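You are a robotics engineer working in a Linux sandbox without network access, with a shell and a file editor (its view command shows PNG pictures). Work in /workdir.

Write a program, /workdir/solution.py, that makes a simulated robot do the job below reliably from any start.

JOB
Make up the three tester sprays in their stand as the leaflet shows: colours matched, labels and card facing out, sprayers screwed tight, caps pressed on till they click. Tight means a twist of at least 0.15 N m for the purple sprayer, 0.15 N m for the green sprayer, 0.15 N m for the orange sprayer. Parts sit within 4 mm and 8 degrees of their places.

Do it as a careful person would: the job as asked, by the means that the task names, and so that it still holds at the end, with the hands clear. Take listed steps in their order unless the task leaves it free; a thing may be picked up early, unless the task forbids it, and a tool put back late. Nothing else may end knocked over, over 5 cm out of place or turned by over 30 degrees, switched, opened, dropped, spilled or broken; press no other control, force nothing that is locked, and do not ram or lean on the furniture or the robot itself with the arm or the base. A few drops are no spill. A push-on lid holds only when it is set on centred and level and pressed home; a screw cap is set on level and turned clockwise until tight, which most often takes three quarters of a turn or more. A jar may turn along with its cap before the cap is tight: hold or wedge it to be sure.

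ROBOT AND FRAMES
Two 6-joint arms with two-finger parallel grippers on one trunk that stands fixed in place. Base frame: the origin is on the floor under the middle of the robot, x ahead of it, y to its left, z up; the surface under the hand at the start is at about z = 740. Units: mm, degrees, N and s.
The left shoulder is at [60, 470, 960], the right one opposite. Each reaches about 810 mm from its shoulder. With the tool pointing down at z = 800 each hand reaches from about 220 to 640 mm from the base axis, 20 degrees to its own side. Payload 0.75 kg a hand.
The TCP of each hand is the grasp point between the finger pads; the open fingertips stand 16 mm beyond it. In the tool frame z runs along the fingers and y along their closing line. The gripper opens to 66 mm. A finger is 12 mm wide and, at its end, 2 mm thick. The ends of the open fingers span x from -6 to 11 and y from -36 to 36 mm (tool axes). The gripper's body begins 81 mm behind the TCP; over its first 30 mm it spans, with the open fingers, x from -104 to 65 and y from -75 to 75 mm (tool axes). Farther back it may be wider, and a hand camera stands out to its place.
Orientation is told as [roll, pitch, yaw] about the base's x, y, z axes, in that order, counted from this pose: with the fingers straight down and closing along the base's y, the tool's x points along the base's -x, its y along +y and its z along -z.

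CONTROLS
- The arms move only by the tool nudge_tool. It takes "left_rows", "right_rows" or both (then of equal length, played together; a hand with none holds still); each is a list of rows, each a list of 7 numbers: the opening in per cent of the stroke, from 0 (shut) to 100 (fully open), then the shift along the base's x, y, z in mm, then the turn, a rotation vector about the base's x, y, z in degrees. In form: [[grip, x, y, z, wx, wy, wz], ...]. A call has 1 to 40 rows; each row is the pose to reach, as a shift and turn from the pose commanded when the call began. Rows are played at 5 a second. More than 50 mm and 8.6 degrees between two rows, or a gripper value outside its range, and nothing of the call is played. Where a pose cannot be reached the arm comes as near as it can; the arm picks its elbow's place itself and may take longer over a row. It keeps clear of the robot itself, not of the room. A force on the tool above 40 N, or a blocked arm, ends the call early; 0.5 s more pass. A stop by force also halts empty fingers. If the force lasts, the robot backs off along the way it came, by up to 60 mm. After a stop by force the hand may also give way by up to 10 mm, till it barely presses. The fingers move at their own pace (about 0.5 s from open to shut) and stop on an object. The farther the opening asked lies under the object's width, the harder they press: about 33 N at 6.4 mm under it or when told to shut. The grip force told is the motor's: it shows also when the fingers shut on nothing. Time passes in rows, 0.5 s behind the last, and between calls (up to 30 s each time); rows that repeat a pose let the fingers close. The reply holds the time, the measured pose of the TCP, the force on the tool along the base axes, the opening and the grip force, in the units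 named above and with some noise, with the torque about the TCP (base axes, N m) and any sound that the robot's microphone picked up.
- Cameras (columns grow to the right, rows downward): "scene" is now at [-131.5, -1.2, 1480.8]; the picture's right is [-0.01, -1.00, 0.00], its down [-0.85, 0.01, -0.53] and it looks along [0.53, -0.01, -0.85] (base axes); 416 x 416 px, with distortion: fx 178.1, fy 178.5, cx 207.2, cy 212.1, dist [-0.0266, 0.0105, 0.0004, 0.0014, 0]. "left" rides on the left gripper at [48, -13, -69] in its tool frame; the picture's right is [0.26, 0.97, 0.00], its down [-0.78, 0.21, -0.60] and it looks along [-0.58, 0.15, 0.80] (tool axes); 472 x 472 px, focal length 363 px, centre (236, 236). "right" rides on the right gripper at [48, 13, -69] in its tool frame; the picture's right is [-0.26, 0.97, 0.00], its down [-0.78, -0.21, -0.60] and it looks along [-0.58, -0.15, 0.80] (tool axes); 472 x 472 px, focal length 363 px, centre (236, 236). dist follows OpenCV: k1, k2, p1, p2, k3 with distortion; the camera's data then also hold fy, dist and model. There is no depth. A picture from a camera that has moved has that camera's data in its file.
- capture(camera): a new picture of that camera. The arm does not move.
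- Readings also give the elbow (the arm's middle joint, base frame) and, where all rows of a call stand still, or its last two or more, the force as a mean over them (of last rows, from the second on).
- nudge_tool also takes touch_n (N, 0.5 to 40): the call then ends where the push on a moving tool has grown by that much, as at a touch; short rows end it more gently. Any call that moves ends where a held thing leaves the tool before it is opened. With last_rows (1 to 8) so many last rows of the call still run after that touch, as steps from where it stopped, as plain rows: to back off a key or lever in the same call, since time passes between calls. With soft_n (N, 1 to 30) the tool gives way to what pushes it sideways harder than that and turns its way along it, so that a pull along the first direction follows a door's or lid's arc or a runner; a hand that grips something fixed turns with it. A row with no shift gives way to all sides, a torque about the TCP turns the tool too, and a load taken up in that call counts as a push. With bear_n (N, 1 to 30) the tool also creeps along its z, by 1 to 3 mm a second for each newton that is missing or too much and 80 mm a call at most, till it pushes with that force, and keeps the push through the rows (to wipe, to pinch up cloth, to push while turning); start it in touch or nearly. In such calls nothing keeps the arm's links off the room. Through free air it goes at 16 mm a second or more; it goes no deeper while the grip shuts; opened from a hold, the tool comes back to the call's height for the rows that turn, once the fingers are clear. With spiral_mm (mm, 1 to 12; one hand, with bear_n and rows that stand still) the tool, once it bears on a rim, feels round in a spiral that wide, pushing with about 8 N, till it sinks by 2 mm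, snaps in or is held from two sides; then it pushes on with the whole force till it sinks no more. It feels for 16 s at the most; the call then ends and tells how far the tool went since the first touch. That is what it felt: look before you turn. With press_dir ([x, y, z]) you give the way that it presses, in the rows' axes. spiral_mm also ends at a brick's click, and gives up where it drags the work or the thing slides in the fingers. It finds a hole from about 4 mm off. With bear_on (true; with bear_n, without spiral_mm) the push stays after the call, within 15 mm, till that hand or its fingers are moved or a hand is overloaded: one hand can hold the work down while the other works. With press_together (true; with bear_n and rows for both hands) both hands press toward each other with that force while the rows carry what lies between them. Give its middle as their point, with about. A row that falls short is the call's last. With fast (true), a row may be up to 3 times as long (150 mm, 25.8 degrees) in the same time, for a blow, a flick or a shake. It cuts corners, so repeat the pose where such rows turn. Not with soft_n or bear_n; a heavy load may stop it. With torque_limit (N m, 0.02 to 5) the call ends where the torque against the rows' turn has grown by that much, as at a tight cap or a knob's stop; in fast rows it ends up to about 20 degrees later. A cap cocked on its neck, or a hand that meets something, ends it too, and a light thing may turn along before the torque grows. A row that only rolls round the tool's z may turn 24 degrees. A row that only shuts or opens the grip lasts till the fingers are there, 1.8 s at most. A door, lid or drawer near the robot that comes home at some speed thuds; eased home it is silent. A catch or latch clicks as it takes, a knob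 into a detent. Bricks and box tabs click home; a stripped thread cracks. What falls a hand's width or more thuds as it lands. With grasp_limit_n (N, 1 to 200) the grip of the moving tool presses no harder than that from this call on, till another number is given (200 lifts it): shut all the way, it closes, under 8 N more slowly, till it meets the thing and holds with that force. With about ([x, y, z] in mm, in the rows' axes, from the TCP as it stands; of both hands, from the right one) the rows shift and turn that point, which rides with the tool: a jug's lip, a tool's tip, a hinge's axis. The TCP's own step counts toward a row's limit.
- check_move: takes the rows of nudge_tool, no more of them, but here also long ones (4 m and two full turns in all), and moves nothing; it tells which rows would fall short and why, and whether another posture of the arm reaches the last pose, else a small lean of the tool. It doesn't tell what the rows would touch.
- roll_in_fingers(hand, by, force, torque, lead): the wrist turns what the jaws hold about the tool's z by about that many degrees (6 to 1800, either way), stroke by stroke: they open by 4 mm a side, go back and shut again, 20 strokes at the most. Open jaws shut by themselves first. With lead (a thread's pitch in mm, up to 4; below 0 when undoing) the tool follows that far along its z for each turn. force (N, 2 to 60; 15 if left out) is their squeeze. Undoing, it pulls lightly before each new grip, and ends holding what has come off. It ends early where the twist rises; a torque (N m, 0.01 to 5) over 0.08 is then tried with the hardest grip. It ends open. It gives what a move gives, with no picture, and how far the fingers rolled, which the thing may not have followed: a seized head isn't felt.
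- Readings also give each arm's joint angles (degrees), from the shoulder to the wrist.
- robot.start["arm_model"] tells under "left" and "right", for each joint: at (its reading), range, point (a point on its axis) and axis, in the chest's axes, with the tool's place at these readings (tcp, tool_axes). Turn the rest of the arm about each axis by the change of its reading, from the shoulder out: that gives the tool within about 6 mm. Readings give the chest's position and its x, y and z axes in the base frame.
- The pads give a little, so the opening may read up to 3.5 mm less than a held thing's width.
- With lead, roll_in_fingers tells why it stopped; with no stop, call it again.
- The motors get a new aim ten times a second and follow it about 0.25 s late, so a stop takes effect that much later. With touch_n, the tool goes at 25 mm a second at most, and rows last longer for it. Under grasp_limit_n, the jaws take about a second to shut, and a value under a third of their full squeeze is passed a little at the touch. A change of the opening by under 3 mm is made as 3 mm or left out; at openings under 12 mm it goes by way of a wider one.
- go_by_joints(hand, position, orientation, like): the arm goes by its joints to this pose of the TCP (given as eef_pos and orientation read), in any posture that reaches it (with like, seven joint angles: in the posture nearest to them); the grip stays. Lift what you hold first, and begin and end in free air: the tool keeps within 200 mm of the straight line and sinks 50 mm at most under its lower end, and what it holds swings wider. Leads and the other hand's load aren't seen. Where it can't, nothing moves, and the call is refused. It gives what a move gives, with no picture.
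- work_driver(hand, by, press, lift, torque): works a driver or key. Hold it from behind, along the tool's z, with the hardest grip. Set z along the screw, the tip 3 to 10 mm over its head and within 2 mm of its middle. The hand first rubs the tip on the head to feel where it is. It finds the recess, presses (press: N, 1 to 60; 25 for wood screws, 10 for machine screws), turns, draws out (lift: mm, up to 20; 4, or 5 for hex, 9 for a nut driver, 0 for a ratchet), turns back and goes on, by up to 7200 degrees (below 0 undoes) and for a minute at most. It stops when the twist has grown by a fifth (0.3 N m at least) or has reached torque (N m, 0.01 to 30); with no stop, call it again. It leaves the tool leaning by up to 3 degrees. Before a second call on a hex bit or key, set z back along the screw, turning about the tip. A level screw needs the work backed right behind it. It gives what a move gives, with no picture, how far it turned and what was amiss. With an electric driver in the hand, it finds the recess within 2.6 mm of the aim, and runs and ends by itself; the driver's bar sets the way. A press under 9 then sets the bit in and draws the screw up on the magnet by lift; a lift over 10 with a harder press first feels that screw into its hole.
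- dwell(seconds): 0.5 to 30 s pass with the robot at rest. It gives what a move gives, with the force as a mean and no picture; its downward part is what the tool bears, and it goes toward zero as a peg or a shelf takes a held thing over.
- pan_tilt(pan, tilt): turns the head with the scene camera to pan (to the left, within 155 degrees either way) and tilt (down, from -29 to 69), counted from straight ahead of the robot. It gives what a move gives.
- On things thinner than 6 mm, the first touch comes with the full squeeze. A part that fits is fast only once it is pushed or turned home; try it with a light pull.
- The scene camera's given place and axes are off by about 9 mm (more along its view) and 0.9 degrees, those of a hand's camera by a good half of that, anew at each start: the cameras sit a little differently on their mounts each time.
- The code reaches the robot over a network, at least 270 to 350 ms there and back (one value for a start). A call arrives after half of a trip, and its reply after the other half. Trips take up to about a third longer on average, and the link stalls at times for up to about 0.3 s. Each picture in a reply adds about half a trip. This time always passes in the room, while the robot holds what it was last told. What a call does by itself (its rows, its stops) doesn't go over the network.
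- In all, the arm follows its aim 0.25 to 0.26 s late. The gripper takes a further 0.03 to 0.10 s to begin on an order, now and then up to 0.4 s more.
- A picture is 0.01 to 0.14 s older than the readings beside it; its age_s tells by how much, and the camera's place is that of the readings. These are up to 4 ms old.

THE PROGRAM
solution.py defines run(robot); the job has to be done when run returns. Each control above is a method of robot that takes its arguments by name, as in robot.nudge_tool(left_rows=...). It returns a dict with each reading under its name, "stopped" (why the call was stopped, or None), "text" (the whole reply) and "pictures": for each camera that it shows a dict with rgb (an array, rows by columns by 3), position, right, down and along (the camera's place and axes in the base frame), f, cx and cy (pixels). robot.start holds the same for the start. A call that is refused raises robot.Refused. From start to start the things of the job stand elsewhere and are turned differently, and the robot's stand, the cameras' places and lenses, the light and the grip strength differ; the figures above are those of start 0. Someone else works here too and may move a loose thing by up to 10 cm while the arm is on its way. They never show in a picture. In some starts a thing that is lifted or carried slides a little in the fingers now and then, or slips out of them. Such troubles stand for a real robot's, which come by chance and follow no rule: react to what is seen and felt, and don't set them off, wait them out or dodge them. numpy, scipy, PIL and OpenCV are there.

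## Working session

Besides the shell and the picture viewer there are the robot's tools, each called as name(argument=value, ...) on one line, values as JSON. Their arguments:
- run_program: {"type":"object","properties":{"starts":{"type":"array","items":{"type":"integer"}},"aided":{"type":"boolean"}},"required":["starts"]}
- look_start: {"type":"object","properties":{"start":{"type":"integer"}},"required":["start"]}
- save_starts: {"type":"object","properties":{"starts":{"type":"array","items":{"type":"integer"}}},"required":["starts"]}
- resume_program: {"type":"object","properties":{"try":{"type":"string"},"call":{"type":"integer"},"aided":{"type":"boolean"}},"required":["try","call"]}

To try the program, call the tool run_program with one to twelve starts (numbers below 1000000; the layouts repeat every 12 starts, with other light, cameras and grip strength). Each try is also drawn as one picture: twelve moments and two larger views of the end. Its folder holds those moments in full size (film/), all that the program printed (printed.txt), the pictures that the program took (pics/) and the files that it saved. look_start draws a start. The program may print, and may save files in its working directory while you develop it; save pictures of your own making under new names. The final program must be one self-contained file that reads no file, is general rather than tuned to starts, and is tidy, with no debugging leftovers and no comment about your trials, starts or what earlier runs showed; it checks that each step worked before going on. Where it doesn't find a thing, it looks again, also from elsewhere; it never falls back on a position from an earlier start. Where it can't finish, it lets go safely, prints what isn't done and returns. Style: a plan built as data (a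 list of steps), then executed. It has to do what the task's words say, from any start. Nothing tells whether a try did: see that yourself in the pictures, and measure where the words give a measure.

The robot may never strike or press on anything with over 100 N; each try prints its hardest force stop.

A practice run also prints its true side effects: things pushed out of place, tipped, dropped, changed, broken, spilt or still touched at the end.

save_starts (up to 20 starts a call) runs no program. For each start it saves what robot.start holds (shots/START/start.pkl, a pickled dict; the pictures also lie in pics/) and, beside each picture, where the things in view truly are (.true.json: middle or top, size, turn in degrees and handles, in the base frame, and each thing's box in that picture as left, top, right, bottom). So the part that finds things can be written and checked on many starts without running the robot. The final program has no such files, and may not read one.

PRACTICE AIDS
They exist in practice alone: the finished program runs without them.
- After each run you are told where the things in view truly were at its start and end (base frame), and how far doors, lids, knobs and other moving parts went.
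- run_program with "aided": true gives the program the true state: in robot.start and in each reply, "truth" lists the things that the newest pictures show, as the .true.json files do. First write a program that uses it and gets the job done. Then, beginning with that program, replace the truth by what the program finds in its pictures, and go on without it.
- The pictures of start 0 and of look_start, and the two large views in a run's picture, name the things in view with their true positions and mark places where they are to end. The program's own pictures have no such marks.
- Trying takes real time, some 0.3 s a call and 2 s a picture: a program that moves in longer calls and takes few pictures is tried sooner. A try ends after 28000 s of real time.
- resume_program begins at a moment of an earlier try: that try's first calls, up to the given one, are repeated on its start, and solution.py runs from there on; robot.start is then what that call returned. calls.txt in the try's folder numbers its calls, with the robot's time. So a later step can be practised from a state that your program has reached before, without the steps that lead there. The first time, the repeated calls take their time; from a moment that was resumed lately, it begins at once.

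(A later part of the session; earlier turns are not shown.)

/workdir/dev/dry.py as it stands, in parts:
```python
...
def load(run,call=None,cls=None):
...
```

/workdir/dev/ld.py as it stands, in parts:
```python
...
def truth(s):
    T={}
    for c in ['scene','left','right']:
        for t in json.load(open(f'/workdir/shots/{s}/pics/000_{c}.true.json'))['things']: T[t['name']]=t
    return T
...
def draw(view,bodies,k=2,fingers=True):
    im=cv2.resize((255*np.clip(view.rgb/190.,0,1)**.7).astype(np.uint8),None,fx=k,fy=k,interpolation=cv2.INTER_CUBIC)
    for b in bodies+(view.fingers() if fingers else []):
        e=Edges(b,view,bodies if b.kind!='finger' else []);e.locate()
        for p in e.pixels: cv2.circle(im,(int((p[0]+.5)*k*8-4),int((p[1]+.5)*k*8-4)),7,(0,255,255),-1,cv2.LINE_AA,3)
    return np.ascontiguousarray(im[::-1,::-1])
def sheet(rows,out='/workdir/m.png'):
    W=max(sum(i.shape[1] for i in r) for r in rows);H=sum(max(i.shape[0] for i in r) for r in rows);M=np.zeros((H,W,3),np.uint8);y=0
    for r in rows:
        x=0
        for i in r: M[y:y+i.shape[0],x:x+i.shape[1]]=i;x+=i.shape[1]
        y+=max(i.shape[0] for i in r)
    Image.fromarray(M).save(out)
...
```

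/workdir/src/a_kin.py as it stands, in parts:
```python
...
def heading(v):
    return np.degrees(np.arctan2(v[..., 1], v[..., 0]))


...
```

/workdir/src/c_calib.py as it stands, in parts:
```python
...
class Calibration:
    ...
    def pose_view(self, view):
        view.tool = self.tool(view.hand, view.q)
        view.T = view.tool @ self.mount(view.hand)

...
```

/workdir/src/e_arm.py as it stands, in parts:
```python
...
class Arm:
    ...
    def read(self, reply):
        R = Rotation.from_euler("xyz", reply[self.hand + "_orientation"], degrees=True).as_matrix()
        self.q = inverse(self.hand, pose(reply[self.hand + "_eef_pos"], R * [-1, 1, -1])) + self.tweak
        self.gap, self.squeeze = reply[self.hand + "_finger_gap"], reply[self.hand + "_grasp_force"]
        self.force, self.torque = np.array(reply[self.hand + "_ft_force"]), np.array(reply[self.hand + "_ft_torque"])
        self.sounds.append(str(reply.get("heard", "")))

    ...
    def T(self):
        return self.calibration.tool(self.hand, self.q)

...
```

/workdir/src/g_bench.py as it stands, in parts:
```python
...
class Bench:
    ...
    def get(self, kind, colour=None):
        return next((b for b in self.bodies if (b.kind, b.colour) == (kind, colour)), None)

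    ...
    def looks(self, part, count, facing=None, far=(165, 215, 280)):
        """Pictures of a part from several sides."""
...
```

```bash
cd /workdir && cat src/g_bench.py src/h_job.py
```

```text
# ----------------------------------------------------------------- looking

TOUR = {
    "left": [(2, 0, 109, -8, 56, 142), (-50, -4, 115, 41, 51, 124), (-68, 28, 71, 35, 63, 146), (-56, 35, 62, 40, 58, 134),
             (-49, 50, 35, 37, 67, 145), (-38, 29, 66, 34, 69, 148), (-37, 34, 58, 35, 70, 66), (-41, 31, 56, -1, 77, -4),
             (-52, 30, 63, -4, 78, -16), (-34, 38, 61, -35, 61, -119), (-51, 14, 82, 1, 106, -4)],
    "right": [(43, -13, 124, -14, 83, 8), (23, 37, 56, -35, 105, -81), (41, 29, 69, -31, 61, -154), (63, 37, 56, -44, 93, -108),
              (63, 30, 70, -7, 109, 2), (44, 33, 58, -17, 83, 7), (-5, 20, 83, 6, 101, -13), (12, 29, 66, 37, 72, 95),
              (30, 48, 45, 30, 52, 141), (5, 40, 52, 25, 64, 159), (-8, 42, 48, 36, 66, 143), (-15, 26, 73, 26, 61, 133),
              (19, 1, 112, 35, 56, 110), (1, -5, 115, 28, 69, 77)]}


class Bench:
    """What the robot knows of the bench, and how it finds that out."""

    def __init__(self, robot):
        self.calibration, self.bodies, self.doubted = Calibration(), [], set()
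        self.arms = {hand: Arm(robot, hand, self.calibration) for hand in HANDS}
        self.planner = self.stand = self.pockets = None

    def get(self, kind, colour=None):
        return next((b for b in self.bodies if (b.kind, b.colour) == (kind, colour)), None)

    def besides(self, part):
        return [b for b in self.bodies if b is not part]

    def other(self, arm):
        return self.arms[HANDS[arm.hand == HANDS[0]]]

    def go(self, arm, q, part=None, grasp=None):
        """Takes an arm, and the part that it holds, to these joint angles."""
        balls, other = hand_balls(max(arm.gap, arm.opening)), self.other(arm)
        if part is not None:
            held = part_balls(part)
            balls = np.r_[balls, np.c_[carry(inv(grasp), held[:, :3]), held[:, 3]]]
        path, clear = self.planner.beside(other.bodies(other.q)).way(arm.hand, arm.q, q, balls, [part])
        if not clear and q is not PARKED:
            raise Trouble(f"the {arm.hand} arm has no clear way")
        arm.follow(path)

    def park(self, arm):
        if not arm.parked:
            self.go(arm, PARKED)

    def travel(self, arm, q, part=None, grasp=None):
        """Goes there once the other arm is out of the way."""
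        self.park(self.other(arm))
        self.go(arm, q, part, grasp)

    def look(self, arm):
        view, other = arm.look(), self.other(arm)
        view.other_arm = other.bodies(other.q)
        return view

    def tour(self):
        """Pictures of the whole bench."""
        views = []
        for arm in self.arms.values():
            for q in [*np.array(TOUR[arm.hand], float), PARKED]:
                if self.planner is None:
                    arm.follow([q])
                else:
                    self.travel(arm, q)
                views += [arm.look()] if q is not PARKED else []
        return views

    def survey(self):
        """Calibrates the cameras and finds the things."""
        self.bodies.clear()
        for arm in self.arms.values():
            arm.reset(PARKED)
        views = self.tour()
        self.calibration.take_in(views)
        cloud = self.calibration.from_features()
        place = outline_places(views, SHAPES["stand", None], POCKET_TOP, np.arange(-30, 31, 3.0))[0][1]
        self.stand = Body("stand", None, place)
        fit(self.stand, views, [], (4, 4, 4, 0.5, 0.5, 3))
        yaw = heading(self.stand.T[:3, 0])
        self.stand.T = pose([*self.stand.p[:2], TABLE], rz(yaw))
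        self.calibration.from_edges(self.stand, [], (10, 7, 5, 3, 2, 2))
        self.bodies.append(self.stand)
        for kind, level in (("high rack", 60), ("low rack", 22)):
            rack, score = find_fixture(views, kind, level, yaw + np.array([-4, 0, 4]), self.bodies)
            self.bodies += [rack] * int(score > 0.5)
        card, score = find_card(views, yaw, self.bodies)
        foot = Body("foot", None, pose([*card.p[:2], TABLE], rz(heading(card.T[:3, 0]))))
        note("card", card, score=score, foot=fit(foot, views, self.bodies + [card], ON_TABLE), at=foot.p - card.p)
        self.bodies += [foot, card]
        self.pockets = read_pockets(views, self.stand, self.bodies)
        self.stand.shape = stand_shape(self.pockets)
        bottles = find_bottles(views, self.bodies)[:3]
        self.bodies += bottles
        for bottle in bottles:
            read_label(views, bottle, self.bodies)
        for colour in range(3):
            self.bodies += [part for merit, part in guess_round_parts(views, colour, ROUND, self.bodies) if merit > 1.2]
        clutter = Clutter(views, carry(self.calibration.trunk(), cloud), self.bodies)
        self.planner = Planner(self.calibration, self.bodies, clutter)

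    def looks(self, part, count, facing=None, far=(165, 215, 280)):
        """Pictures of a part from several sides."""
        views, points = [], carry(part.T, part.shape.edges[::4, :3])
        for _ in range(count):
            hand, q = self.planner.viewpoint(part, points, self.arms, [v.eye for v in views], facing, far)
            self.travel(self.arms[hand], q)
            if self.arms[hand].opening < OPEN:
                self.arms[hand].jaws(OPEN)
            views.append(self.arms[hand].look())
        return views

    def refit(self, part, views, spread, play):
        """Corrects a part's pose by new pictures, and tells how well it agrees with them."""
        score = fit(part, views, self.bodies, spread, WIDE, play)
        if part.kind == "bottle" and score > 0.3:
            read_label(views, part, self.bodies)
        if part.kind == "cap" and score > 0.3 and looks_reversed(views, part, self.bodies):
            part.T = end_for_end(part).T
        return score

    def spot(self, kind, colour, views):
        """Adds such a part to the known ones if the views show it anywhere, and tells whether they do."""
        if kind == "bottle":
            found = find_bottles(views, self.bodies)[:3 - sum(b.kind == kind for b in self.bodies)]
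            for bottle in found:
                read_label(views, bottle, self.bodies)
        elif kind == "card":
            card, score = find_card(views, 0, self.bodies)
            found = [card] * int(score > 0.4)
        else:
            found = [part for merit, part in guess_round_parts(views, colour, (kind,), self.bodies) if merit > 1.2][:1]
        self.bodies += found
        for part in found: note("spotted", part)
        return bool(found)

    def search(self, kind, colour):
        """Looks for a part on the whole bench, then closely round each thing that may hide it."""
        hiders = [b for b in self.bodies if b.kind in ("stand", "high rack", "low rack", "foot")]
        if not (self.spot(kind, colour, self.tour()) or any(self.spot(kind, colour, self.looks(b, 6)) for b in hiders)):
            raise Trouble(f"the {Body(kind, colour, pose())} is nowhere to be seen")

    def locate(self, part):
        """Looks where a part was last, and round that place. A part that is not there is struck from the known ones."""
        self.doubted.discard(part)
        views, below = self.looks(part, 3), part.at(pose([*part.p[:2], TABLE]))
        self.bodies.remove(part)
        score = self.refit(part, views, (3, 3, 3, 4, 4, 6), 0.5)
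        note("locate", part, score=score)
        if score > 0.45:
            self.bodies.append(part)
        elif not self.spot(part.kind, part.colour, views):
            self.spot(part.kind, part.colour, views + self.looks(below, 3, far=(280,)))


# ---------------------------------------------------------------- handling

Fitting = collections.namedtuple("Fitting", "holder height mouth rest play squeeze")
FITTINGS = {    # what takes the part, its final height there, how far above that it enters and first rests, its play, N
    "bottle": Fitting("stand", POCKET_FLOOR, POCKET_TOP - POCKET_FLOOR, 0, 1.6, 22),
    "cartridge": Fitting("bottle", POCKET_FLOOR + NECK_TOP - FLANGE, FLANGE, 0, 1.2, 15),
    "sprayer": Fitting("cartridge", POCKET_FLOOR + 80, 77, 4.8, 2.0, 20),
    "cap": Fitting("sprayer", POCKET_FLOOR + 80 + COLLAR_TOP, 20, 1.7, 1.4, 12),
    "card": Fitting("stand", SLOT_FLOOR, SLOT_TOP - SLOT_FLOOR, 0, 1.4, 20)}
TIGHT = 0.2    # N m beyond the wrist's own friction
SLIDES = [pose()] + [pose(shift) for shift in ([0, 0, 6], [0, 0, 12], [0, 0, -6], [6, 0, 0], [-6, 0, 0])] + [
    pose(PAD - 6 * UP, ry(turn)) @ pose(6 * UP - PAD) for turn in (-24, -12, 12, 24)]


def held_doubt(part, tool, shift, turn):
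    """How sure a part's pose in the fingers is, as an information matrix."""
    at_pads = np.eye(6)
    at_pads[:3, 3:] = np.radians(np.cross(np.eye(3), carry(tool, PAD - 5 * UP) - part.p)).T
    spread = np.array([shift, 0.7, shift, 0.7 * turn, turn, 0.7 * turn])
    rows = block_diag(tool[:3, :3].T, tool[:3, :3].T) @ at_pads / spread[:, None]
    return rows.T @ rows


class Hold:
    """An arm with a part in its fingers; grasp is the tool's pose in the part's frame."""

    def __init__(self, arm, part, grasp):
        self.arm, self.part, self.grasp = arm, part, grasp
        self.width, self.origin = arm.gap, (part.T, arm.T)

    @property
    def T(self):
        return self.arm.T @ inv(self.grasp)

    @property
    def tip(self):
        """The part's lower end, in the tool frame."""
        return carry(inv(self.grasp), self.part.shape.bounds[0] * UP)

    def tool_pose(self, place, wanted):
        """The tool's pose with the part at the place; a round part is turned to bring it near the wanted one."""
        if self.part.kind not in ROUND:
            return place @ self.grasp
        turn = place[:3, :3].T @ wanted[:3, :3] @ self.grasp[:3, :3].T
        return place @ pose(R=rz(np.degrees(np.arctan2(turn[1, 0] - turn[0, 1], turn[0, 0] + turn[1, 1])))) @ self.grasp


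class Handling(Bench):
    """Takes parts and puts them down."""
    hold = None

    def home(self, part):
        """Where the part is to end."""
        if part is self.stand:
            return part.T
        x, y = (SLOT_X, 0) if part.kind == "card" else (0, POCKET_YS[self.pockets.index(part.colour)])
        return self.stand.T @ pose([x, y, FITTINGS[part.kind].height])

    def holder(self, part):
        kind = FITTINGS[part.kind].holder
        return self.stand if kind == "stand" else self.get(kind, part.colour)

    def goal(self, part):
        """Its home, moved onto the axis of the part that holds it."""
        goal = self.home(part)
        if part.kind in ROUND:
            goal[:2, 3] = self.holder(part).core[:2]
        return goal

    def at_home(self, part):
        if part is self.stand:
            return True
        if part is None or (part.kind == "bottle" and part.colour is None) or not self.at_home(self.holder(part)):
            return False
        miss = offset(part.T, self.goal(part))
        turn = angle(part.axis, UP) if part.kind in ROUND else norm(miss[3:])
        return norm(miss[:2]) < 5 and -4 < miss[2] < FITTINGS[part.kind].rest + 3.5 and turn < 8

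    def widest(self, part, T, width):
        """The widest opening with which the fingers can come to this pose."""
        stops = T @ pose(np.outer([0, -BACK_OFF / 2, -BACK_OFF], UP))
        gaps = np.minimum(width + np.array([30, 22, 15, 9]), OPEN)
        rooms = np.array([self.planner.room(stops, hand_balls(gap), [part], 6).min() for gap in gaps])
        return gaps[np.argmax(rooms > rooms.max() - 0.5)]

    def above(self, arm, T, height):
        """The pose raised by that much, or as far as the arm reaches."""
        raised = shifted(T, np.outer(np.linspace(height, 0, 9), UP))
        return raised[np.argmax(leeway(arm.angles(raised)) > 1)]

    def approach(self, part, arm, grasp, width):
        """Brings the open fingers before the part, and measures it from there."""
        near = part.T @ grasp @ pose(-BACK_OFF * UP)
        self.travel(arm, arm.angles(self.above(arm, near, 45)))
        self.doubted.add(part)
        if arm.gap < OPEN - 3 and self.planner.room(arm.T, hand_balls(OPEN)) > 5:
            arm.jaws(OPEN)
        views = [self.look(arm)]
        arm.opening = self.widest(part, part.T @ grasp, width)
        arm.line(near)
        views.append(self.look(arm))
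        believed, upright = part.T, abs(part.axis[2]) > 0.995
        score = self.refit(part, views, (2, 2, 1.2, 2 - 1.6 * upright, 2 - 1.6 * upright, 3), 0.3)
        note("approach", part, score=score, moved=offset(part.T, believed))
        if score < 0.35 or norm(offset(part.T, believed)[3:]) > 30:
            part.T = believed
            raise Trouble(f"the {part} is not as it was")

    def grip(self, part, arm, T, width, force):
        """Shuts the fingers on the part with the tool at this pose."""
        arm.settle(T, 1.0, PAD, 3)
        arm.jaws(0, force)
        if arm.squeeze < 0.6 * force:
            arm.jaws(0, force)
        if not max(width - 4.5, -1) < arm.gap < width + 3:
            raise Trouble(f"the fingers missed the {part}")

    def let_go(self, part, arm):
        """Opens the fingers and draws them back."""
        arm.jaws(min(self.widest(part, arm.T, arm.gap), arm.gap + 16))
        self.hold = None
        arm.line(arm.T @ pose(-BACK_OFF * UP), pace=0.5)
        clear = self.above(arm, arm.T, 30)
        arm.opening = max(arm.opening, OPEN * (self.planner.room(np.array([arm.T, clear]), hand_balls(OPEN)).min() > 5))
        arm.line(clear)

    def take(self, part, leg):
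        """Grips the part and lifts it."""
        arm = self.arms[leg.hand]
        self.approach(part, arm, leg.first, leg.width)
        arm.settle(part.T @ leg.first @ pose(-14 * UP), 1.5, PAD, 2)
        self.grip(part, arm, part.T @ leg.first, leg.width, FITTINGS[part.kind].squeeze)
        aside = carry(inv(arm.T) @ part.T @ leg.first, PAD) * [0, 1, 0]
        self.hold = Hold(arm, part, inv(part.T) @ arm.T @ pose(aside))
        arm.line(self.above(arm, arm.T, max(LIFT[part.kind], 45)), pace=0.4)
        self.measure([arm])

    def measure(self, arms, holder=None):
        """Measures how the part sits in the fingers. Returns how the holder is shifted in the same pictures."""
        hold, part, views = self.hold, self.hold.part, [self.look(arm) for arm in arms]
        tool, tries = views[0].tool, []
        for slide in SLIDES:
            part.T = tool @ slide @ inv(hold.grasp)
            score = fit(part, views, self.bodies, held_doubt(part, tool, len(arms), 1.5 * len(arms)), WIDE, 1.2)
            tries.append((score + 0.07 * (not tries), part.T))
        score, part.T = max(tries, key=lambda pair: pair[0])
        if score < 0.25 or hold.arm.gap < hold.width - 2.5:
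            note("lost", part, score=score, gap=hold.arm.gap)
            part.T, self.hold = hold.T, None
            raise Trouble(f"the {part} is no longer in the fingers")
        shift, scores = np.zeros(3), None
        if holder is not None:
            believed = holder.T
            scores = fit_together([(part, held_doubt(part, tool, 2, 3)), (holder, (1.8, 1.8, 1.8, 0.3, 0.3, 1))],
                                  views, self.bodies, WIDE[1:], 1.2)
            shift, holder.T = carry(holder.T @ inv(believed), part.p) - part.p, believed
        note("measure", part, k=int(np.argmax([t[0] for t in tries])), score=score, both=np.round(scores or 0, 2).tolist(), moved=offset(inv(tool) @ part.T, inv(hold.grasp)), shift=shift, gap=hold.arm.gap)
        hold.grasp = inv(part.T) @ tool
        return shift

    def call_helper(self, place, wanted):
        """Brings the other hand's camera to where it sees the held part go to the place."""
        arm, part, helper = self.hold.arm, self.hold.part, self.other(self.hold.arm)
        planner = self.planner.beside(arm.bodies(arm.q) + arm.bodies(arm.angles(self.hold.tool_pose(place, wanted))))
        points = part.shape.edges[::4, :3]
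        points = np.r_[carry(shifted(place, FITTINGS[part.kind].mouth * UP), points), carry(place, points)]
        eye = (arm.T @ MOUNT[arm.hand])[:3, 3]
        _, q = planner.viewpoint(part, points, {helper.hand: helper}, [eye], None if part.kind in ROUND else -place[:3, 0])
        helper.opening = OPEN
        self.go(helper, q)
        return helper

    def lower(self, T, start, end):
        """Lowers the tool from start to end above the pose T. Returns the height at which it stays."""
        arm = self.hold.arm
        heights = np.r_[start - 7, np.linspace(start - 13, end - 2.5, max(int((start - end) / 18) + 1, 1) + 1)]
        for height in sorted({max(height, end - 2.5) for height in heights}, reverse=True):
            arm.line(shifted(T, height * UP), pace=0.3)
            reached = (carry(arm.T, self.hold.tip) - carry(T, self.hold.tip))[2]
            note("down", height=height, off=carry(arm.T, self.hold.tip) - carry(shifted(T, height * UP), self.hold.tip), force=arm.force)
            if reached > height + 5:
                break
        return reached

    def put(self, place, wanted, holder):
        """Sets the held part down at the place, in a holder or on the table, and lets go."""
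        hold, arm, part = self.hold, self.hold.arm, self.hold.part
        _, _, mouth, rest, play, _ = FITTINGS[part.kind] if holder else Fitting(None, 0, 2, 0, 3, 0)
        self.travel(arm, arm.angles(self.above(arm, hold.tool_pose(place, wanted), mouth + 22)), part, hold.grasp)
        part.T = hold.T
        arms = [arm] + ([self.call_helper(place, wanted)] if holder else [])
        height, shift = mouth + 3, self.measure(arms, holder)
        for attempt in range(7):
            aside = rz(137.0 * attempt)[:, 0] * play * 0.6 * (attempt > 1)
            for again in (bool(holder), False)[not holder:]:
                T = hold.tool_pose(shifted(place, shift + aside), wanted)
                if norm(carry(arm.T, hold.tip) - carry(shifted(T, height * UP), hold.tip)) > play * 0.4:
                    arm.settle(shifted(T, height * UP), play * 0.45, hold.tip)
                shift = self.measure(arms, holder) if again else shift
            height = self.lower(T, height, rest)
            if height < rest + 4.5:
                shift = self.measure(arms, holder)
                miss = part.p - place[:3, 3] - shift
                note("seated", part, miss=miss)
                if miss[2] < rest + 4 and norm(miss[:2]) < 5 or not holder:
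                    break
            height = min(height + 5, mouth + 3) if height > rest + 4.5 else mouth + 3
            arm.line(shifted(T, height * UP), pace=0.3)
            shift = self.measure(arms, holder)
        else:
            raise Trouble(f"the {part} does not go into its place")
        self.let_go(part, arm)
        part.T = hold.tool_pose(shifted(place, rest * UP), wanted) @ inv(hold.grasp)
        score = self.refit(part, [self.look(a) for a in arms], (2, 2, 2, 0.5, 0.5, 4), 1.0)
        note("put", part, score=score, off=part.p - place[:3, 3], lean=angle(part.axis, place[:3, 2]))
        if score < 0.3:
            raise Trouble(f"the {part} did not stay where it was put")
        self.doubted.discard(part)

    def set_aside(self):
        """Puts the held part on a rest, or else back where it was."""
        hold, arm, part = self.hold, self.hold.arm, self.hold.part
        self.measure([arm])
        arm.line(self.above(arm, arm.T, LIFT[part.kind] * (part.p[2] < TABLE + 170)), pace=0.4)
        place, wanted = self.planner.best_rest(part, arm.hand, hold.grasp, hold.width) or hold.origin
        self.put(place, wanted, self.get("foot") if part.kind == "card" else None)

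    def tighten(self, sprayer):
        """Screws the sprayer down in strokes, with a grip that slips before the thread can suffer."""
        sprayer.T = pose(sprayer.p)
        hand, grasps = self.planner.stroke(sprayer)
        arm, twists, stroke = self.arms[hand], [], 5 * (len(grasps) - 1)
        self.approach(sprayer, arm, grasps[0], 31)
        poses = pose(sprayer.p) @ grasps
        path = arm.angles(shifted(poses, -np.outer(1 + np.arange(len(poses)) / 24, UP)))
        for turned in range(0, 1100, stroke):
            self.grip(sprayer, arm, poses[0], 31, 25 if turned < 800 else 32)
            for k in range(5, len(poses), 5):
                arm.follow(path[k - 4:k + 1])
                twists.append(arm.torque[2])
                if twists[-1] > TIGHT + np.clip(np.median(twists), 0.03, 0.08):
                    note("tight", sprayer, hand=hand, lean=angle(poses[0, :3, 2], -UP), stroke=stroke, n=len(twists), base=np.median(twists), last=np.round(twists[-4:], 2).tolist())
                    arm.follow(path[k - 1:k])
                    self.let_go(sprayer, arm)
                    return
            arm.jaws(44)
            arm.follow(arm.angles(poses[::-1]))
        note("loose", sprayer, twists=np.round(twists, 2).tolist())
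        raise Trouble(f"the {sprayer} does not get tight")

    def snaps(self):
        return sum("snap" in sound or "click" in sound for arm in self.arms.values() for sound in arm.sounds)

    def press(self, cap):
        """Presses on the cap with shut fingers, harder and harder till it clicks."""
        cap.T = pose(cap.p)
        hand, grasp = self.planner.poke(cap)
        arm, snaps = self.arms[hand], self.snaps()
        self.approach(cap, arm, grasp, 36)
        T = pose(cap.p) @ grasp
        arm.jaws(0)
        arm.settle(shifted(T, 4 * UP), 0.8, PAD)
        for force in (4, 10, 14, 18, 22):
            arm.follow([arm.angles(shifted(T, -2 * UP))], pace=0.4, push=np.array([0, 0, -force, 0, 0, 0.0]))
            note("press", cap, force=force, off=offset(arm.T, T)[:3], felt=arm.force, true=tr(cap))
            if self.snaps() > snaps:
                break
        arm.line(shifted(T, 30 * UP), pace=0.4)
        arm.jaws(OPEN)
```

```bash
cd /workdir && cat src/i_plan.py; for f in rec full dry tsurvey lk ld ed; do echo "#### $f"; cat dev/$f.py; done
```

```text
# --------------------------------------------------------------------- job

Step = collections.namedtuple("Step", "action kind outcome")    # each is done for all parts of its kind
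PLAN = [
    Step("make_room", "sprayer", None),
    Step("make_room", "cartridge", None),
    Step("make_room", "cap", None),
    Step("place", "bottle", "in its pocket with the label out"),
    Step("place", "cartridge", "in its bottle"),
    Step("screw", "sprayer", "screwed tight"),
    Step("click", "cap", "pressed on"),
    Step("place", "card", "in its slot"),
    Step("inspect", "bottle", "seen in its place at the end"),
    Step("inspect", "cap", "seen in its place at the end"),
    Step("inspect", "card", "seen in its place at the end")]
ATTEMPTS = 5


class Job(Handling):
    """The actions of the plan. Each may be repeated, and raises Trouble unless it has worked."""

    def __init__(self, robot):
        super().__init__(robot)
        self.troubles, self.clicked = (Trouble, robot.Refused, ValueError, IndexError), set()

    def loose(self):
        return [b for b in self.bodies if b.kind in FITTINGS and not self.at_home(b)]

    def find(self, kind, colour):
        """The part, after a new look at all whose places are in doubt."""
        while self.doubted:
            self.locate(next(iter(self.doubted)))
        for _ in range(4):
            if self.get(kind, colour) is not None:
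                return self.get(kind, colour)
            if kind == "bottle" and self.get(kind) is not None:
                self.identify(self.get(kind))
            else:
                self.search(kind, colour)
        raise Trouble(f"the {Body(kind, colour, pose())} cannot be made out")

    def identify(self, bottle):
        """Looks for the bottle's label on each face; where none shows, moves it into the open."""
        for face in sorted(np.r_[bottle.T[:3, :2].T, -bottle.T[:3, :2].T], key=lambda face: -face[0]):
            if read_label(self.looks(bottle, 1, face), bottle, self.bodies):
                note("identified", bottle)
                return
        self.hop(bottle, None)

    def hop(self, part, goal, depth=0):
        """Moves the part to the goal, or to a rest on the way there; or else moves what hinders that."""
        leg = self.planner.route(part, goal)
        note("route", part, cost=leg.cost, hand=leg.hand, lean=angle(leg.first[:3, 2], -UP), to=leg.place[:3, 3])
        if leg.cost < np.inf:
            self.take(part, leg)
            holder = self.holder(part) if leg.place is goal else self.get("foot") if part.kind == "card" else None
            self.put(leg.place, leg.place @ leg.last, holder)
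            return
        ends = np.array([part.middle] + ([] if goal is None else [goal[:3, 3]]))
        others = sorted((b for b in self.loose() if b is not part and b.kind != "card"),
                        key=lambda b: norm(b.middle - ends).min())
        for count in range(1, min(len(others), 3) + 1) if depth < 2 else ():
            if self.planner.without(others[:count]).route(part, goal).cost < np.inf:
                self.hop(others[count - 1], None, depth + 1)
                return
        self.doubted.add(part)
        raise Trouble(f"there is no way to move the {part}")

    def make_room(self, kind, colour):
        """Moves a part into the open if it lies in the stand, or would be hard to reach once that is filled."""
        filling = [Body(k, c, pose()) for k in ("bottle", "sprayer") for c in range(3)]
        filling = [body.at(self.home(body)) for body in filling]
        for _ in range(3):
            part = self.find(kind, colour)
            earlier = [b for b in self.bodies if b.kind in list(FITTINGS)[:list(FITTINGS).index(kind)]]
            later = self.planner.without(earlier).beside(filling).grasp_costs(part, part.T, [part]).min()
            unfilled = self.planner.without(earlier).grasp_costs(part, part.T, [part]).min()
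            room = self.planner.without(self.bodies).beside(filling).room(shifted(part.T, 10 * UP), part_balls(part))
            if room > 6 and later <= unfilled + 4:
                return
            self.hop(part, None)

    def place(self, kind, colour):
        for _ in range(7):
            part = self.find(kind, colour)
            if not self.at_home(self.holder(part)):
                raise Trouble(f"what is to hold the {part} is not in its place")
            if self.at_home(part):
                return part
            self.hop(part, self.goal(part))
        raise Trouble(f"the {part} does not get to its place")

    def screw(self, kind, colour):
        sprayer = self.place(kind, colour)
        self.tighten(sprayer)
        bottle, views = self.holder(self.holder(sprayer)), self.looks(sprayer, 2)
        sprayer.T = shifted(pose([*bottle.p[:2], self.home(sprayer)[2, 3]]), 2.4 * UP)
        scores = fit_together([(sprayer, (2, 2, 3, 1, 1, 1)), (bottle, (2, 2, 1.5, 0.5, 0.5, 4))], views, self.bodies, WIDE, 1.0)
        rise = (sprayer.p - self.home(sprayer)[:3, 3] - bottle.p + self.home(bottle)[:3, 3])[2]
        note("screwed", sprayer, rise=rise, scores=np.round(scores, 2).tolist())
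        if scores[0] < 0.3 or rise > 2.6:
            raise Trouble(f"the {sprayer} is not screwed down")
        self.doubted.discard(sprayer)

    def click(self, kind, colour):
        cap = self.place(kind, colour)
        self.press(cap)
        if self.snaps() <= len(self.clicked):
            raise Trouble(f"the {cap} did not click")
        self.clicked.add(colour)
        self.doubted.discard(cap)

    def inspect(self, kind, colour):
        part = self.find(kind, colour)
        score = self.refit(part, self.looks(part, 2, -self.stand.T[:3, 0]), (2, 2, 2, 2, 2, 4), 0.5)
        note("inspect", part, score=score, off=offset(part.T, self.home(part)))
        if score < 0.3 or not self.at_home(part):
            self.doubted.add(part)
            raise Trouble(f"the {part} is not in its place")

    def recover(self):
        """Puts down what is held, and takes both arms out of the way."""
        for _ in range(3):
            with contextlib.suppress(*self.troubles):
                if self.hold is not None:
                    self.set_aside()
        for arm in self.arms.values():
            with contextlib.suppress(*self.troubles):
                if not arm.parked and self.planner is not None:
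                    self.let_go(None, arm)
        for arm in self.arms.values():
            with contextlib.suppress(*self.troubles):
                if self.planner is not None:
                    self.park(arm)
                arm.reset(PARKED)
                arm.jaws(OPEN)

    def attempt(self, action, *arguments):
        """Tries an action once, and tells whether it worked."""
        try:
            getattr(self, action)(*arguments)
            snap(" ".join(map(str, (action, *arguments))))
            return True
        except self.troubles as trouble:
            print(f"Setback: {trouble}.")
            if not isinstance(trouble, Trouble): traceback.print_exc(file=__import__("sys").stdout)
            self.recover()
            snap("recovered")
            return False

    def work(self, plan):
        """Carries out the plan, and returns what is not done."""
        if self.planner is None and not any(self.attempt("survey") for _ in range(3)):
            return ["the bench could not be made out"]
        undone = []
        for action, kind, outcome in plan:
            colours = [None] if kind == "card" else [0, 1, 2]
            for _ in range(ATTEMPTS if outcome else 2):
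                colours = [colour for colour in colours if not self.attempt(action, kind, colour)]
            undone += [f"the {Body(kind, colour, pose())} is not {outcome}" for colour in colours if outcome]
        for arm in self.arms.values():
            self.attempt("park", arm)
        return undone
#### rec

# ---- dev recorder
import pickle,time,traceback,base64,zlib
np.set_printoptions(precision=1,suppress=True,linewidth=200)
class Rec:
    def __init__(s,robot):
        global REC
        REC=s;s.robot=robot;s.Refused=robot.Refused;s.start=robot.start;s.log=[('start',{},s.slim(robot.start),0)];s.t0=time.time();s.looks=[];s.snaps={};s.truth=None;s.job=None;s.base=0;s.clock=0
    def slim(s,o):
        o={k:v for k,v in o.items() if k not in('pictures','arm_model')}
        if 'text' in o: o['text']='\n'.join(l for l in o['text'].split('\n') if l.split(':')[0] not in o and 'joints allow' not in l)
        return o
    def __getattr__(s,name):
        def call(**k):
            try: o=getattr(s.robot,name)(**k)
            except s.Refused as e:
                s.log.append((name,k,{'refused':str(e)},time.time()-s.t0));raise
            s.log.append((name,k,s.slim(o),time.time()-s.t0));s.truth=o.get('truth') if name=='capture' else None;s.clock=o.get('clock',s.clock)
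            if s.log[-1][2].get('text','').strip() and name!='capture': print('   [%d] >>'%s.n,s.log[-1][2]['text'].strip()[:300].replace('\n',' / '))
            if 'heard' in o: print('   [%d] heard'%s.n,o['heard'])
            return o
        return call
    @property
    def n(s): return s.base+len(s.log)-1
    def save(s): pickle.dump(dict(log=s.log,looks=s.looks,snaps=s.snaps,field=s.job.planner.clutter.field.astype(np.float16) if s.job and s.job.planner else None),open('log.pkl','wb'))
def bodies_state(job): return [(b.kind,b.colour,b.T.copy()) for b in job.bodies]
def snap(tag):
    j=REC.job;c=j.calibration;K=c.KEPT
    if j.planner is None or tag.startswith('park') or any(s['call']==REC.n for s in REC.snaps.values()): return
    tag=str(REC.n)+' '+tag
    REC.snaps[tag]=dict(call=REC.n,x=c.x[:K].copy(),info=np.linalg.inv(np.linalg.inv(c.info)[:K,:K]),bodies=bodies_state(j),pockets=j.pockets,
        arms={h:{k:v for k,v in a.__dict__.items() if k not in('robot','calibration')} for h,a in j.arms.items()},extra=dict(clicked=set(j.clicked)),doubted=[j.bodies.index(b) for b in j.doubted])
    for a in REC.snaps[tag]['arms'].values(): a['sounds']=[s for s in a['sounds'] if s]
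    print(f'== {tag} t={REC.clock:.0f}')
def restore(job,blob):
    S,filled=pickle.loads(zlib.decompress(base64.b64decode(blob)));c=job.calibration;c.x=np.array(S['x']);c.mean=c.x.copy();c.info=np.array(S['info']);REC.base=S['call']
    job.bodies[:]=[Body(k,col,np.array(T)) for k,col,T in S['bodies']];job.stand=job.bodies[0];job.pockets=S['pockets'];job.__dict__.update(S['extra']);job.doubted={job.bodies[i] for i in S['doubted']};job.stand.shape=stand_shape(job.pockets)
    for h,a in job.arms.items(): a.__dict__.update(S['arms'][h])
    C=Clutter.__new__(Clutter);C.field=ndimage.distance_transform_edt(~filled,10.)-5;job.planner=Planner(c,job.bodies,C)
_look=Arm.look
def look(arm):
    v=_look(arm);REC.looks.append(dict(call=REC.n,hand=v.hand,gap=v.gap,T=v.T.copy(),tool=v.tool.copy(),bodies=bodies_state(REC.job),truth=REC.truth));return v
Arm.look=look
TNAMES={**{('bottle',i):b+' tester bottle' for i,b in enumerate(('lavender','lime','sandal'))},('card',None):'tester card',
 **{(k,i):c+n for i,c in enumerate(COLOURS) for n,k in((' scent cartridge','cartridge'),(' sprayer','sprayer'),(' spray cap','cap'))}}
def note(what,part=None,**k):
    s=f'[{REC.n}] {what} {part or ""} '+' '.join(f'{a}={v:.2f}' if isinstance(v,(float,np.floating)) else f'{a}={v}' for a,v in k.items())
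    for t in REC.truth or []:
        if part is not None and t['name']==TNAMES.get((part.kind,part.colour)):
            s+=f" TRUE mine-{part.middle-t['centre']} tilt {t['tilt']}/{angle(part.axis,UP):.1f} yaw {t['yaw']:.0f}"+(f"/{wrap(heading(part.T[:3,0])-90):.0f}" if part.kind in('bottle','card') else '')
    print(s)
def tr(part):
    for t in REC.log[-1][2].get('truth') or []:
        if t['name']==TNAMES.get((part.kind,part.colour)): return f"{t['centre']} y{t['yaw']:.0f} t{t['tilt']}"
#### full
def run(robot):
  import io,sys
  r=Rec(robot);plan=PLAN;out=sys.stdout;sys.stdout=open('out.txt','w')
  try:
    j=r.job=Job(r)
    if BLOB:
        restore(j,BLOB);plan=PLAN[FIRST:]
    undone=j.work(plan[:LAST])
  except Exception: undone=['CRASH'];traceback.print_exc(file=sys.stdout)
  finally: r.save();sys.stdout.close();sys.stdout=out
  print('UNDONE',undone,'setbacks',open('out.txt').read().count('Setback'))
#### dry
exec(open('/workdir/dev/lk.py').read().split("if __name__")[0])
import traceback
OUT=[]
def note(what,part=None,**k):
    if what=='route': OUT.append(f"{str(part)[0]}{part.kind[:3]}:{k['cost']:.0f}{k['hand'][0]}{k['lean']:.0f}"+('' if k['to'][2]>TABLE+5 and abs(k['to'][2]-755)>4 else '>'))
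def snap(t): pass
def tr(p): pass
class Fake:
    start={h+k:v for h in HANDS for k,v in(('_orientation',[0,0,0]),('_eef_pos',[300,0,1000]),('_finger_gap',66),('_grasp_force',0),('_ft_force',[0,0,0]),('_ft_torque',[0,0,0]))};start['text']='';Refused=KeyError
def load(run,call=None,cls=None):
    D=pickle.load(open(f'/workdir/runs/{run}/log.pkl','rb'));S=[s for s in D['snaps'].values() if call in(None,s['call'])][0]
    j=(cls or Dry)(Fake);c=j.calibration;c.x=np.array(S['x']);j.bodies[:]=[Body(k,col,np.array(T)) for k,col,T in S['bodies']];j.stand=j.bodies[0];j.pockets=S['pockets']
    C=Clutter.__new__(Clutter);C.field=D['field'].astype(float);j.planner=Planner(c,j.bodies,C)
    for a in j.arms.values(): a.q=PARKED.copy()
    j.truth={}
    for e in D['log'][:S['call']+1]:
        for t in e[2].get('truth') or []:
            if t['name'] in NAMES: j.truth[NAMES[t['name']]]=t
    return j
class Dry(Job):
    def take(s,part,leg): s.hold=Hold(s.arms[leg.hand],part,leg.last);s.hold.width=leg.width
    def put(s,place,wanted,holder): s.hold.part.T=place;s.hold=None
    def set_aside(s): h=s.hold;s.put(*s.planner.best_rest(h.part,h.arm.hand,h.grasp,h.width),None)
    def screw(s,k,c): p=s.place(k,c);h,g=s.planner.stroke(p);OUT.append(f'T{h[0]}{5*len(g)-5}')
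    def click(s,k,c): s.planner.poke(s.place(k,c))
    def inspect(s,*a): pass
    def recover(s): s.doubted.clear()
    def park(s,a): pass
    def identify(s,b):
        (k,c),t=min(((n,t) for n,t in s.truth.items() if n[0]=='bottle'),key=lambda x:norm(b.middle-x[1]['centre']));b.colour=c;b.shape=SHAPES[k,c];b.T=pose(b.p,truepose(t)[:3,:3])
    def search(s,k,c): s.bodies.append(Body(k,c,truepose(s.truth[k,c])))
if __name__=='__main__':
  for st in sys.argv[2:]:
    j=load(f'016_start{st}');L=int(st)%12
    if sys.argv[1]=='see':
        o=[]
        for n,t in j.truth.items():
            b=j.get(*n)
            if b is None: o.append(f'MISSING {n} {t["centre"]}');continue
            e=norm(b.middle-t['centre']);a=abs(angle(b.axis,UP)-t['tilt']);y=abs(wrap(heading(b.T[:3,0])-90-t['yaw'])) if n[0] in('bottle','card') else 0
            if e>6.5 or a>7 or y>7: o.append(f'{b} off {e:.0f} {a:.0f} {y:.0f}')
        print(L,len(j.bodies),[str(b) for b in j.bodies if b.colour is None][1:],j.pockets,o)
    else:
        OUT.clear();t=time.time();ATTEMPTS=2;u=j.work(PLAN);print(L,'%.0fs'%(time.time()-t),' '.join(OUT),u,flush=True)
#### tsurvey
exec(open('/workdir/dev/ld.py').read())
def note(*a,**k): print(a[0],k)
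class Fake:
    start={h+k:v for h in HANDS for k,v in(('_orientation',[0,0,0]),('_eef_pos',[300,0,1000]),('_finger_gap',66),('_grasp_force',0),('_ft_force',[0,0,0]),('_ft_torque',[0,0,0]))};start['text']=''
Arm.reset=lambda s,q:None;Fake.Refused=KeyError
def hmap(j):
    im=cv2.applyColorMap(((j.planner.clutter.field<0).sum(2)*8).clip(0,255).astype(np.uint8),cv2.COLORMAP_JET)[...,::-1];im=cv2.resize(im,None,fx=4,fy=4,interpolation=0).copy()
    for b in j.bodies: cv2.circle(im,(int((b.core[1]+765)*.4),int((b.core[0]-95)*.4)),4,(255,255,255),-1)
    return im[::-1,::-1]
ims=[]
for run in sys.argv[1:]:
    V=loadviews('runs/'+run)[:18 if run<'008' else 25];j=Job(Fake);j.tour=lambda:V;t=time.time();j.survey();print(run,'%.0fs'%(time.time()-t),[str(b) for b in j.bodies[5:]]);ims.append(hmap(j))
    for a in j.arms.values(): a.q=PARKED
    t=time.time();b=j.bodies[-1];h,q=j.planner.viewpoint(b,carry(b.T,b.shape.edges[::4,:3]),j.arms,[]);print(h,q,time.time()-t);t=time.time();print(j.planner.way(h,PARKED,q,hand_balls(66))[1],time.time()-t)
sheet([ims[i:i+3] for i in range(0,len(ims),3)])
#### lk
exec(open('/workdir/dev/ld.py').read())
def looks(run):
    "dict call -> view (posed as in the run) with bodies before the look, truth"
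    run='/workdir/runs/'+run;D=pickle.load(open(run+'/log.pkl','rb'))
    fs=sorted([f for f in glob.glob(run+'/pics/*.png') if not f.endswith('scene.png') and '/000_' not in f],key=lambda f:int(os.path.basename(f).split('_')[0]))
    fs=fs[len(fs)-len(D['looks']):]
    class Lazy(dict):
        def __missing__(s,c):
            k=s.calls.index(c);l=D['looks'][k];v=View(l['hand'],loadpic(fs[k]),l['gap']);v.T=l['T'];v.tool=l['tool'];v.call=c
            v.bodies=[Body(*b) for b in l['bodies']];v.truth={NAMES[t['name']]:t for t in l['truth'] or [] if t['name'] in NAMES};v.info=l;s[c]=v;return v
    L=Lazy();L.calls=[l['call'] for l in D['looks']];L.D=D;return L
def get(B,k,c=None): return next(b for b in B if (b.kind,b.colour)==(k,c))
if __name__=='__main__':
    ims=[]
    for a in sys.argv[2:]:
        run,cs=a.split(':');L=looks(run)
        for c in cs.split(','):
            v=L[int(c.rstrip('o'))];im=draw(v,v.bodies if c.endswith('o') else [],1,c.endswith('o'));cv2.putText(im,c,(5,20),0,.6,(255,255,0),2);ims.append(im)
    n=int(sys.argv[1]);sheet([ims[i:i+n] for i in range(0,len(ims),n)])
#### ld
import glob,json,pickle,os,sys,time
os.environ.setdefault('OMP_NUM_THREADS','1')
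from PIL import Image
for _f in sorted(glob.glob('/workdir/src/*.py')): exec(compile(open(_f).read(),_f,'exec'))
np.set_printoptions(precision=2,suppress=True,linewidth=200)
if 'View' not in globals():
  class View:
    def __init__(s,hand,pic,gap=66):
        s.hand=hand;s.rgb=pic['rgb'];s.f=pic['f'];s.centre=np.array([pic['cx'],pic['cy']])-.5
        s.T=pose(pic['position'],Rotation.from_matrix(np.transpose([pic['right'],pic['down'],pic['along']])).as_matrix())
        s.q=inverse(hand,s.T@inv(MOUNT[hand]))
def loadpic(f):
    p=json.load(open(f[:-4]+'.json'));p['rgb']=np.array(Image.open(f).convert('RGB'));return p
def loadviews(run,skip0=True):
    V=[]
    for f in sorted(glob.glob(run+'/pics/*.png'),key=lambda f:int(os.path.basename(f).split('_')[0])):
        h=f[:-4].split('_')[-1]
        if h=='scene' or (skip0 and '/000_' in f): continue
        v=View(h,loadpic(f),66);v.name=os.path.basename(f)[:-4];V.append(v)
    return V
def truth(s):
    T={}
    for c in ['scene','left','right']:
        for t in json.load(open(f'/workdir/shots/{s}/pics/000_{c}.true.json'))['things']: T[t['name']]=t
    return T
def readq(o,h): return inverse(h,pose(o[h+'_eef_pos'],Rotation.from_euler('xyz',o[h+'_orientation'],degrees=True).as_matrix()@np.diag([-1,1,-1])))
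def loadrun(run):
    "views of a recorded run, with gap, truth and call number"
    L=pickle.load(open(run+'/log.pkl','rb'));V=loadviews(run);k=0;last=L[0][2]
    for i,(n,kw,o,t) in enumerate(L):
        if 'left_finger_gap' in o:last=o
        if n=='capture' and kw['camera']!='scene':
            v=V[k];k+=1;v.gap=last[v.hand+'_finger_gap'];v.truth=o.get('truth');v.call=i
    return L,V
def draw(view,bodies,k=2,fingers=True):
    im=cv2.resize((255*np.clip(view.rgb/190.,0,1)**.7).astype(np.uint8),None,fx=k,fy=k,interpolation=cv2.INTER_CUBIC)
    for b in bodies+(view.fingers() if fingers else []):
        e=Edges(b,view,bodies if b.kind!='finger' else []);e.locate()
        for p in e.pixels: cv2.circle(im,(int((p[0]+.5)*k*8-4),int((p[1]+.5)*k*8-4)),7,(0,255,255),-1,cv2.LINE_AA,3)
    return np.ascontiguousarray(im[::-1,::-1])
def sheet(rows,out='/workdir/m.png'):
    W=max(sum(i.shape[1] for i in r) for r in rows);H=sum(max(i.shape[0] for i in r) for r in rows);M=np.zeros((H,W,3),np.uint8);y=0
    for r in rows:
        x=0
        for i in r: M[y:y+i.shape[0],x:x+i.shape[1]]=i;x+=i.shape[1]
        y+=max(i.shape[0] for i in r)
    Image.fromarray(M).save(out)
NAMES={**{b+' tester bottle':('bottle',i) for i,b in enumerate(('lavender','lime','sandal'))},'tester card':('card',None),
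 **{c+n:(k,i) for i,c in enumerate(COLOURS) for n,k in((' scent cartridge','cartridge'),(' sprayer','sprayer'),(' spray cap','cap'))}}
def truepose(t):
    k=NAMES[t['name']][0];mid={'bottle':46,'cartridge':22,'sprayer':-6.8,'cap':12.5,'card':27.5}[k]
    R=rz(t['yaw']+90) if k in('bottle','card') and t['tilt']<10 else rz(t['yaw'])@ry(t['tilt'])
    return pose(np.array(t['centre'])-R[:,2]*mid,R)
#### ed
def sub(f,a,b):
    f='/workdir/'+f;s=open(f).read();assert s.count(a)>=1,(f,a);open(f,'w').write(s.replace(a,b,1))
def between(f,a,b,new):
    f='/workdir/'+f;s=open(f).read();i=s.index(a);j=s.index(b,i) if b else len(s);open(f,'w').write(s[:i]+new+s[j:])
A,B1,B2,B3,C,D,E,F,G,H,I=['src/'+n+'.py' for n in 'a_kin b1_shape b2_models b3_view c_calib d_find e_arm f_plan g_bench h_job i_plan'.split()]
```

```bash
cd /workdir && cat > dev/sv16.py <<'EOF'
exec(open('/workdir/dev/dry.py').read().split("if __name__=='__main__':\n  for st")[0])
def survey_views(run):
    j=load(run);L=looks(run);V=[L[c] for c in L.calls[:25]]
    for v in V: j.calibration.pose_view(v)
    return j,V
EOF
cat > /tmp/t1.py <<'EOF'
exec(open('/workdir/dev/sv16.py').read())
for st in (56,58,59):
    j,V=survey_views(f'016_start{st}');print(st,j.get('card').p,heading(j.get('card').T[:3,0]),j.truth['card',None]['centre'],j.truth['card',None]['yaw'],j.stand.p)
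j,V=survey_views('016_start56')
ims=[draw(v,[j.get('card')],1,False)[::2,::2] for v in V]
sheet([ims[i:i+7] for i in range(0,25,7)])
EOF
python3 /tmp/t1.py; cat runs/016_start56/out.txt
```

```text
56 [ 654.26 -155.71  744.88] -118.61110558416158 [399.0, -210.0, 772.0] -90.0 [ 491.7  -212.42  740.  ]
58 [617.19  84.81 741.49] -122.69966745415375 [399.0, -60.0, 772.0] -90.0 [497.53 -59.98 740.  ]
59 [674.34 -50.19 743.22] -120.6317666905182 [399.0, -160.0, 772.0] -90.0 [ 502.93 -163.12  740.  ]
[55] card card score=0.09 foot=0.09 at=[-0.2  0.7 -6.4]
== 55 survey t=111
```

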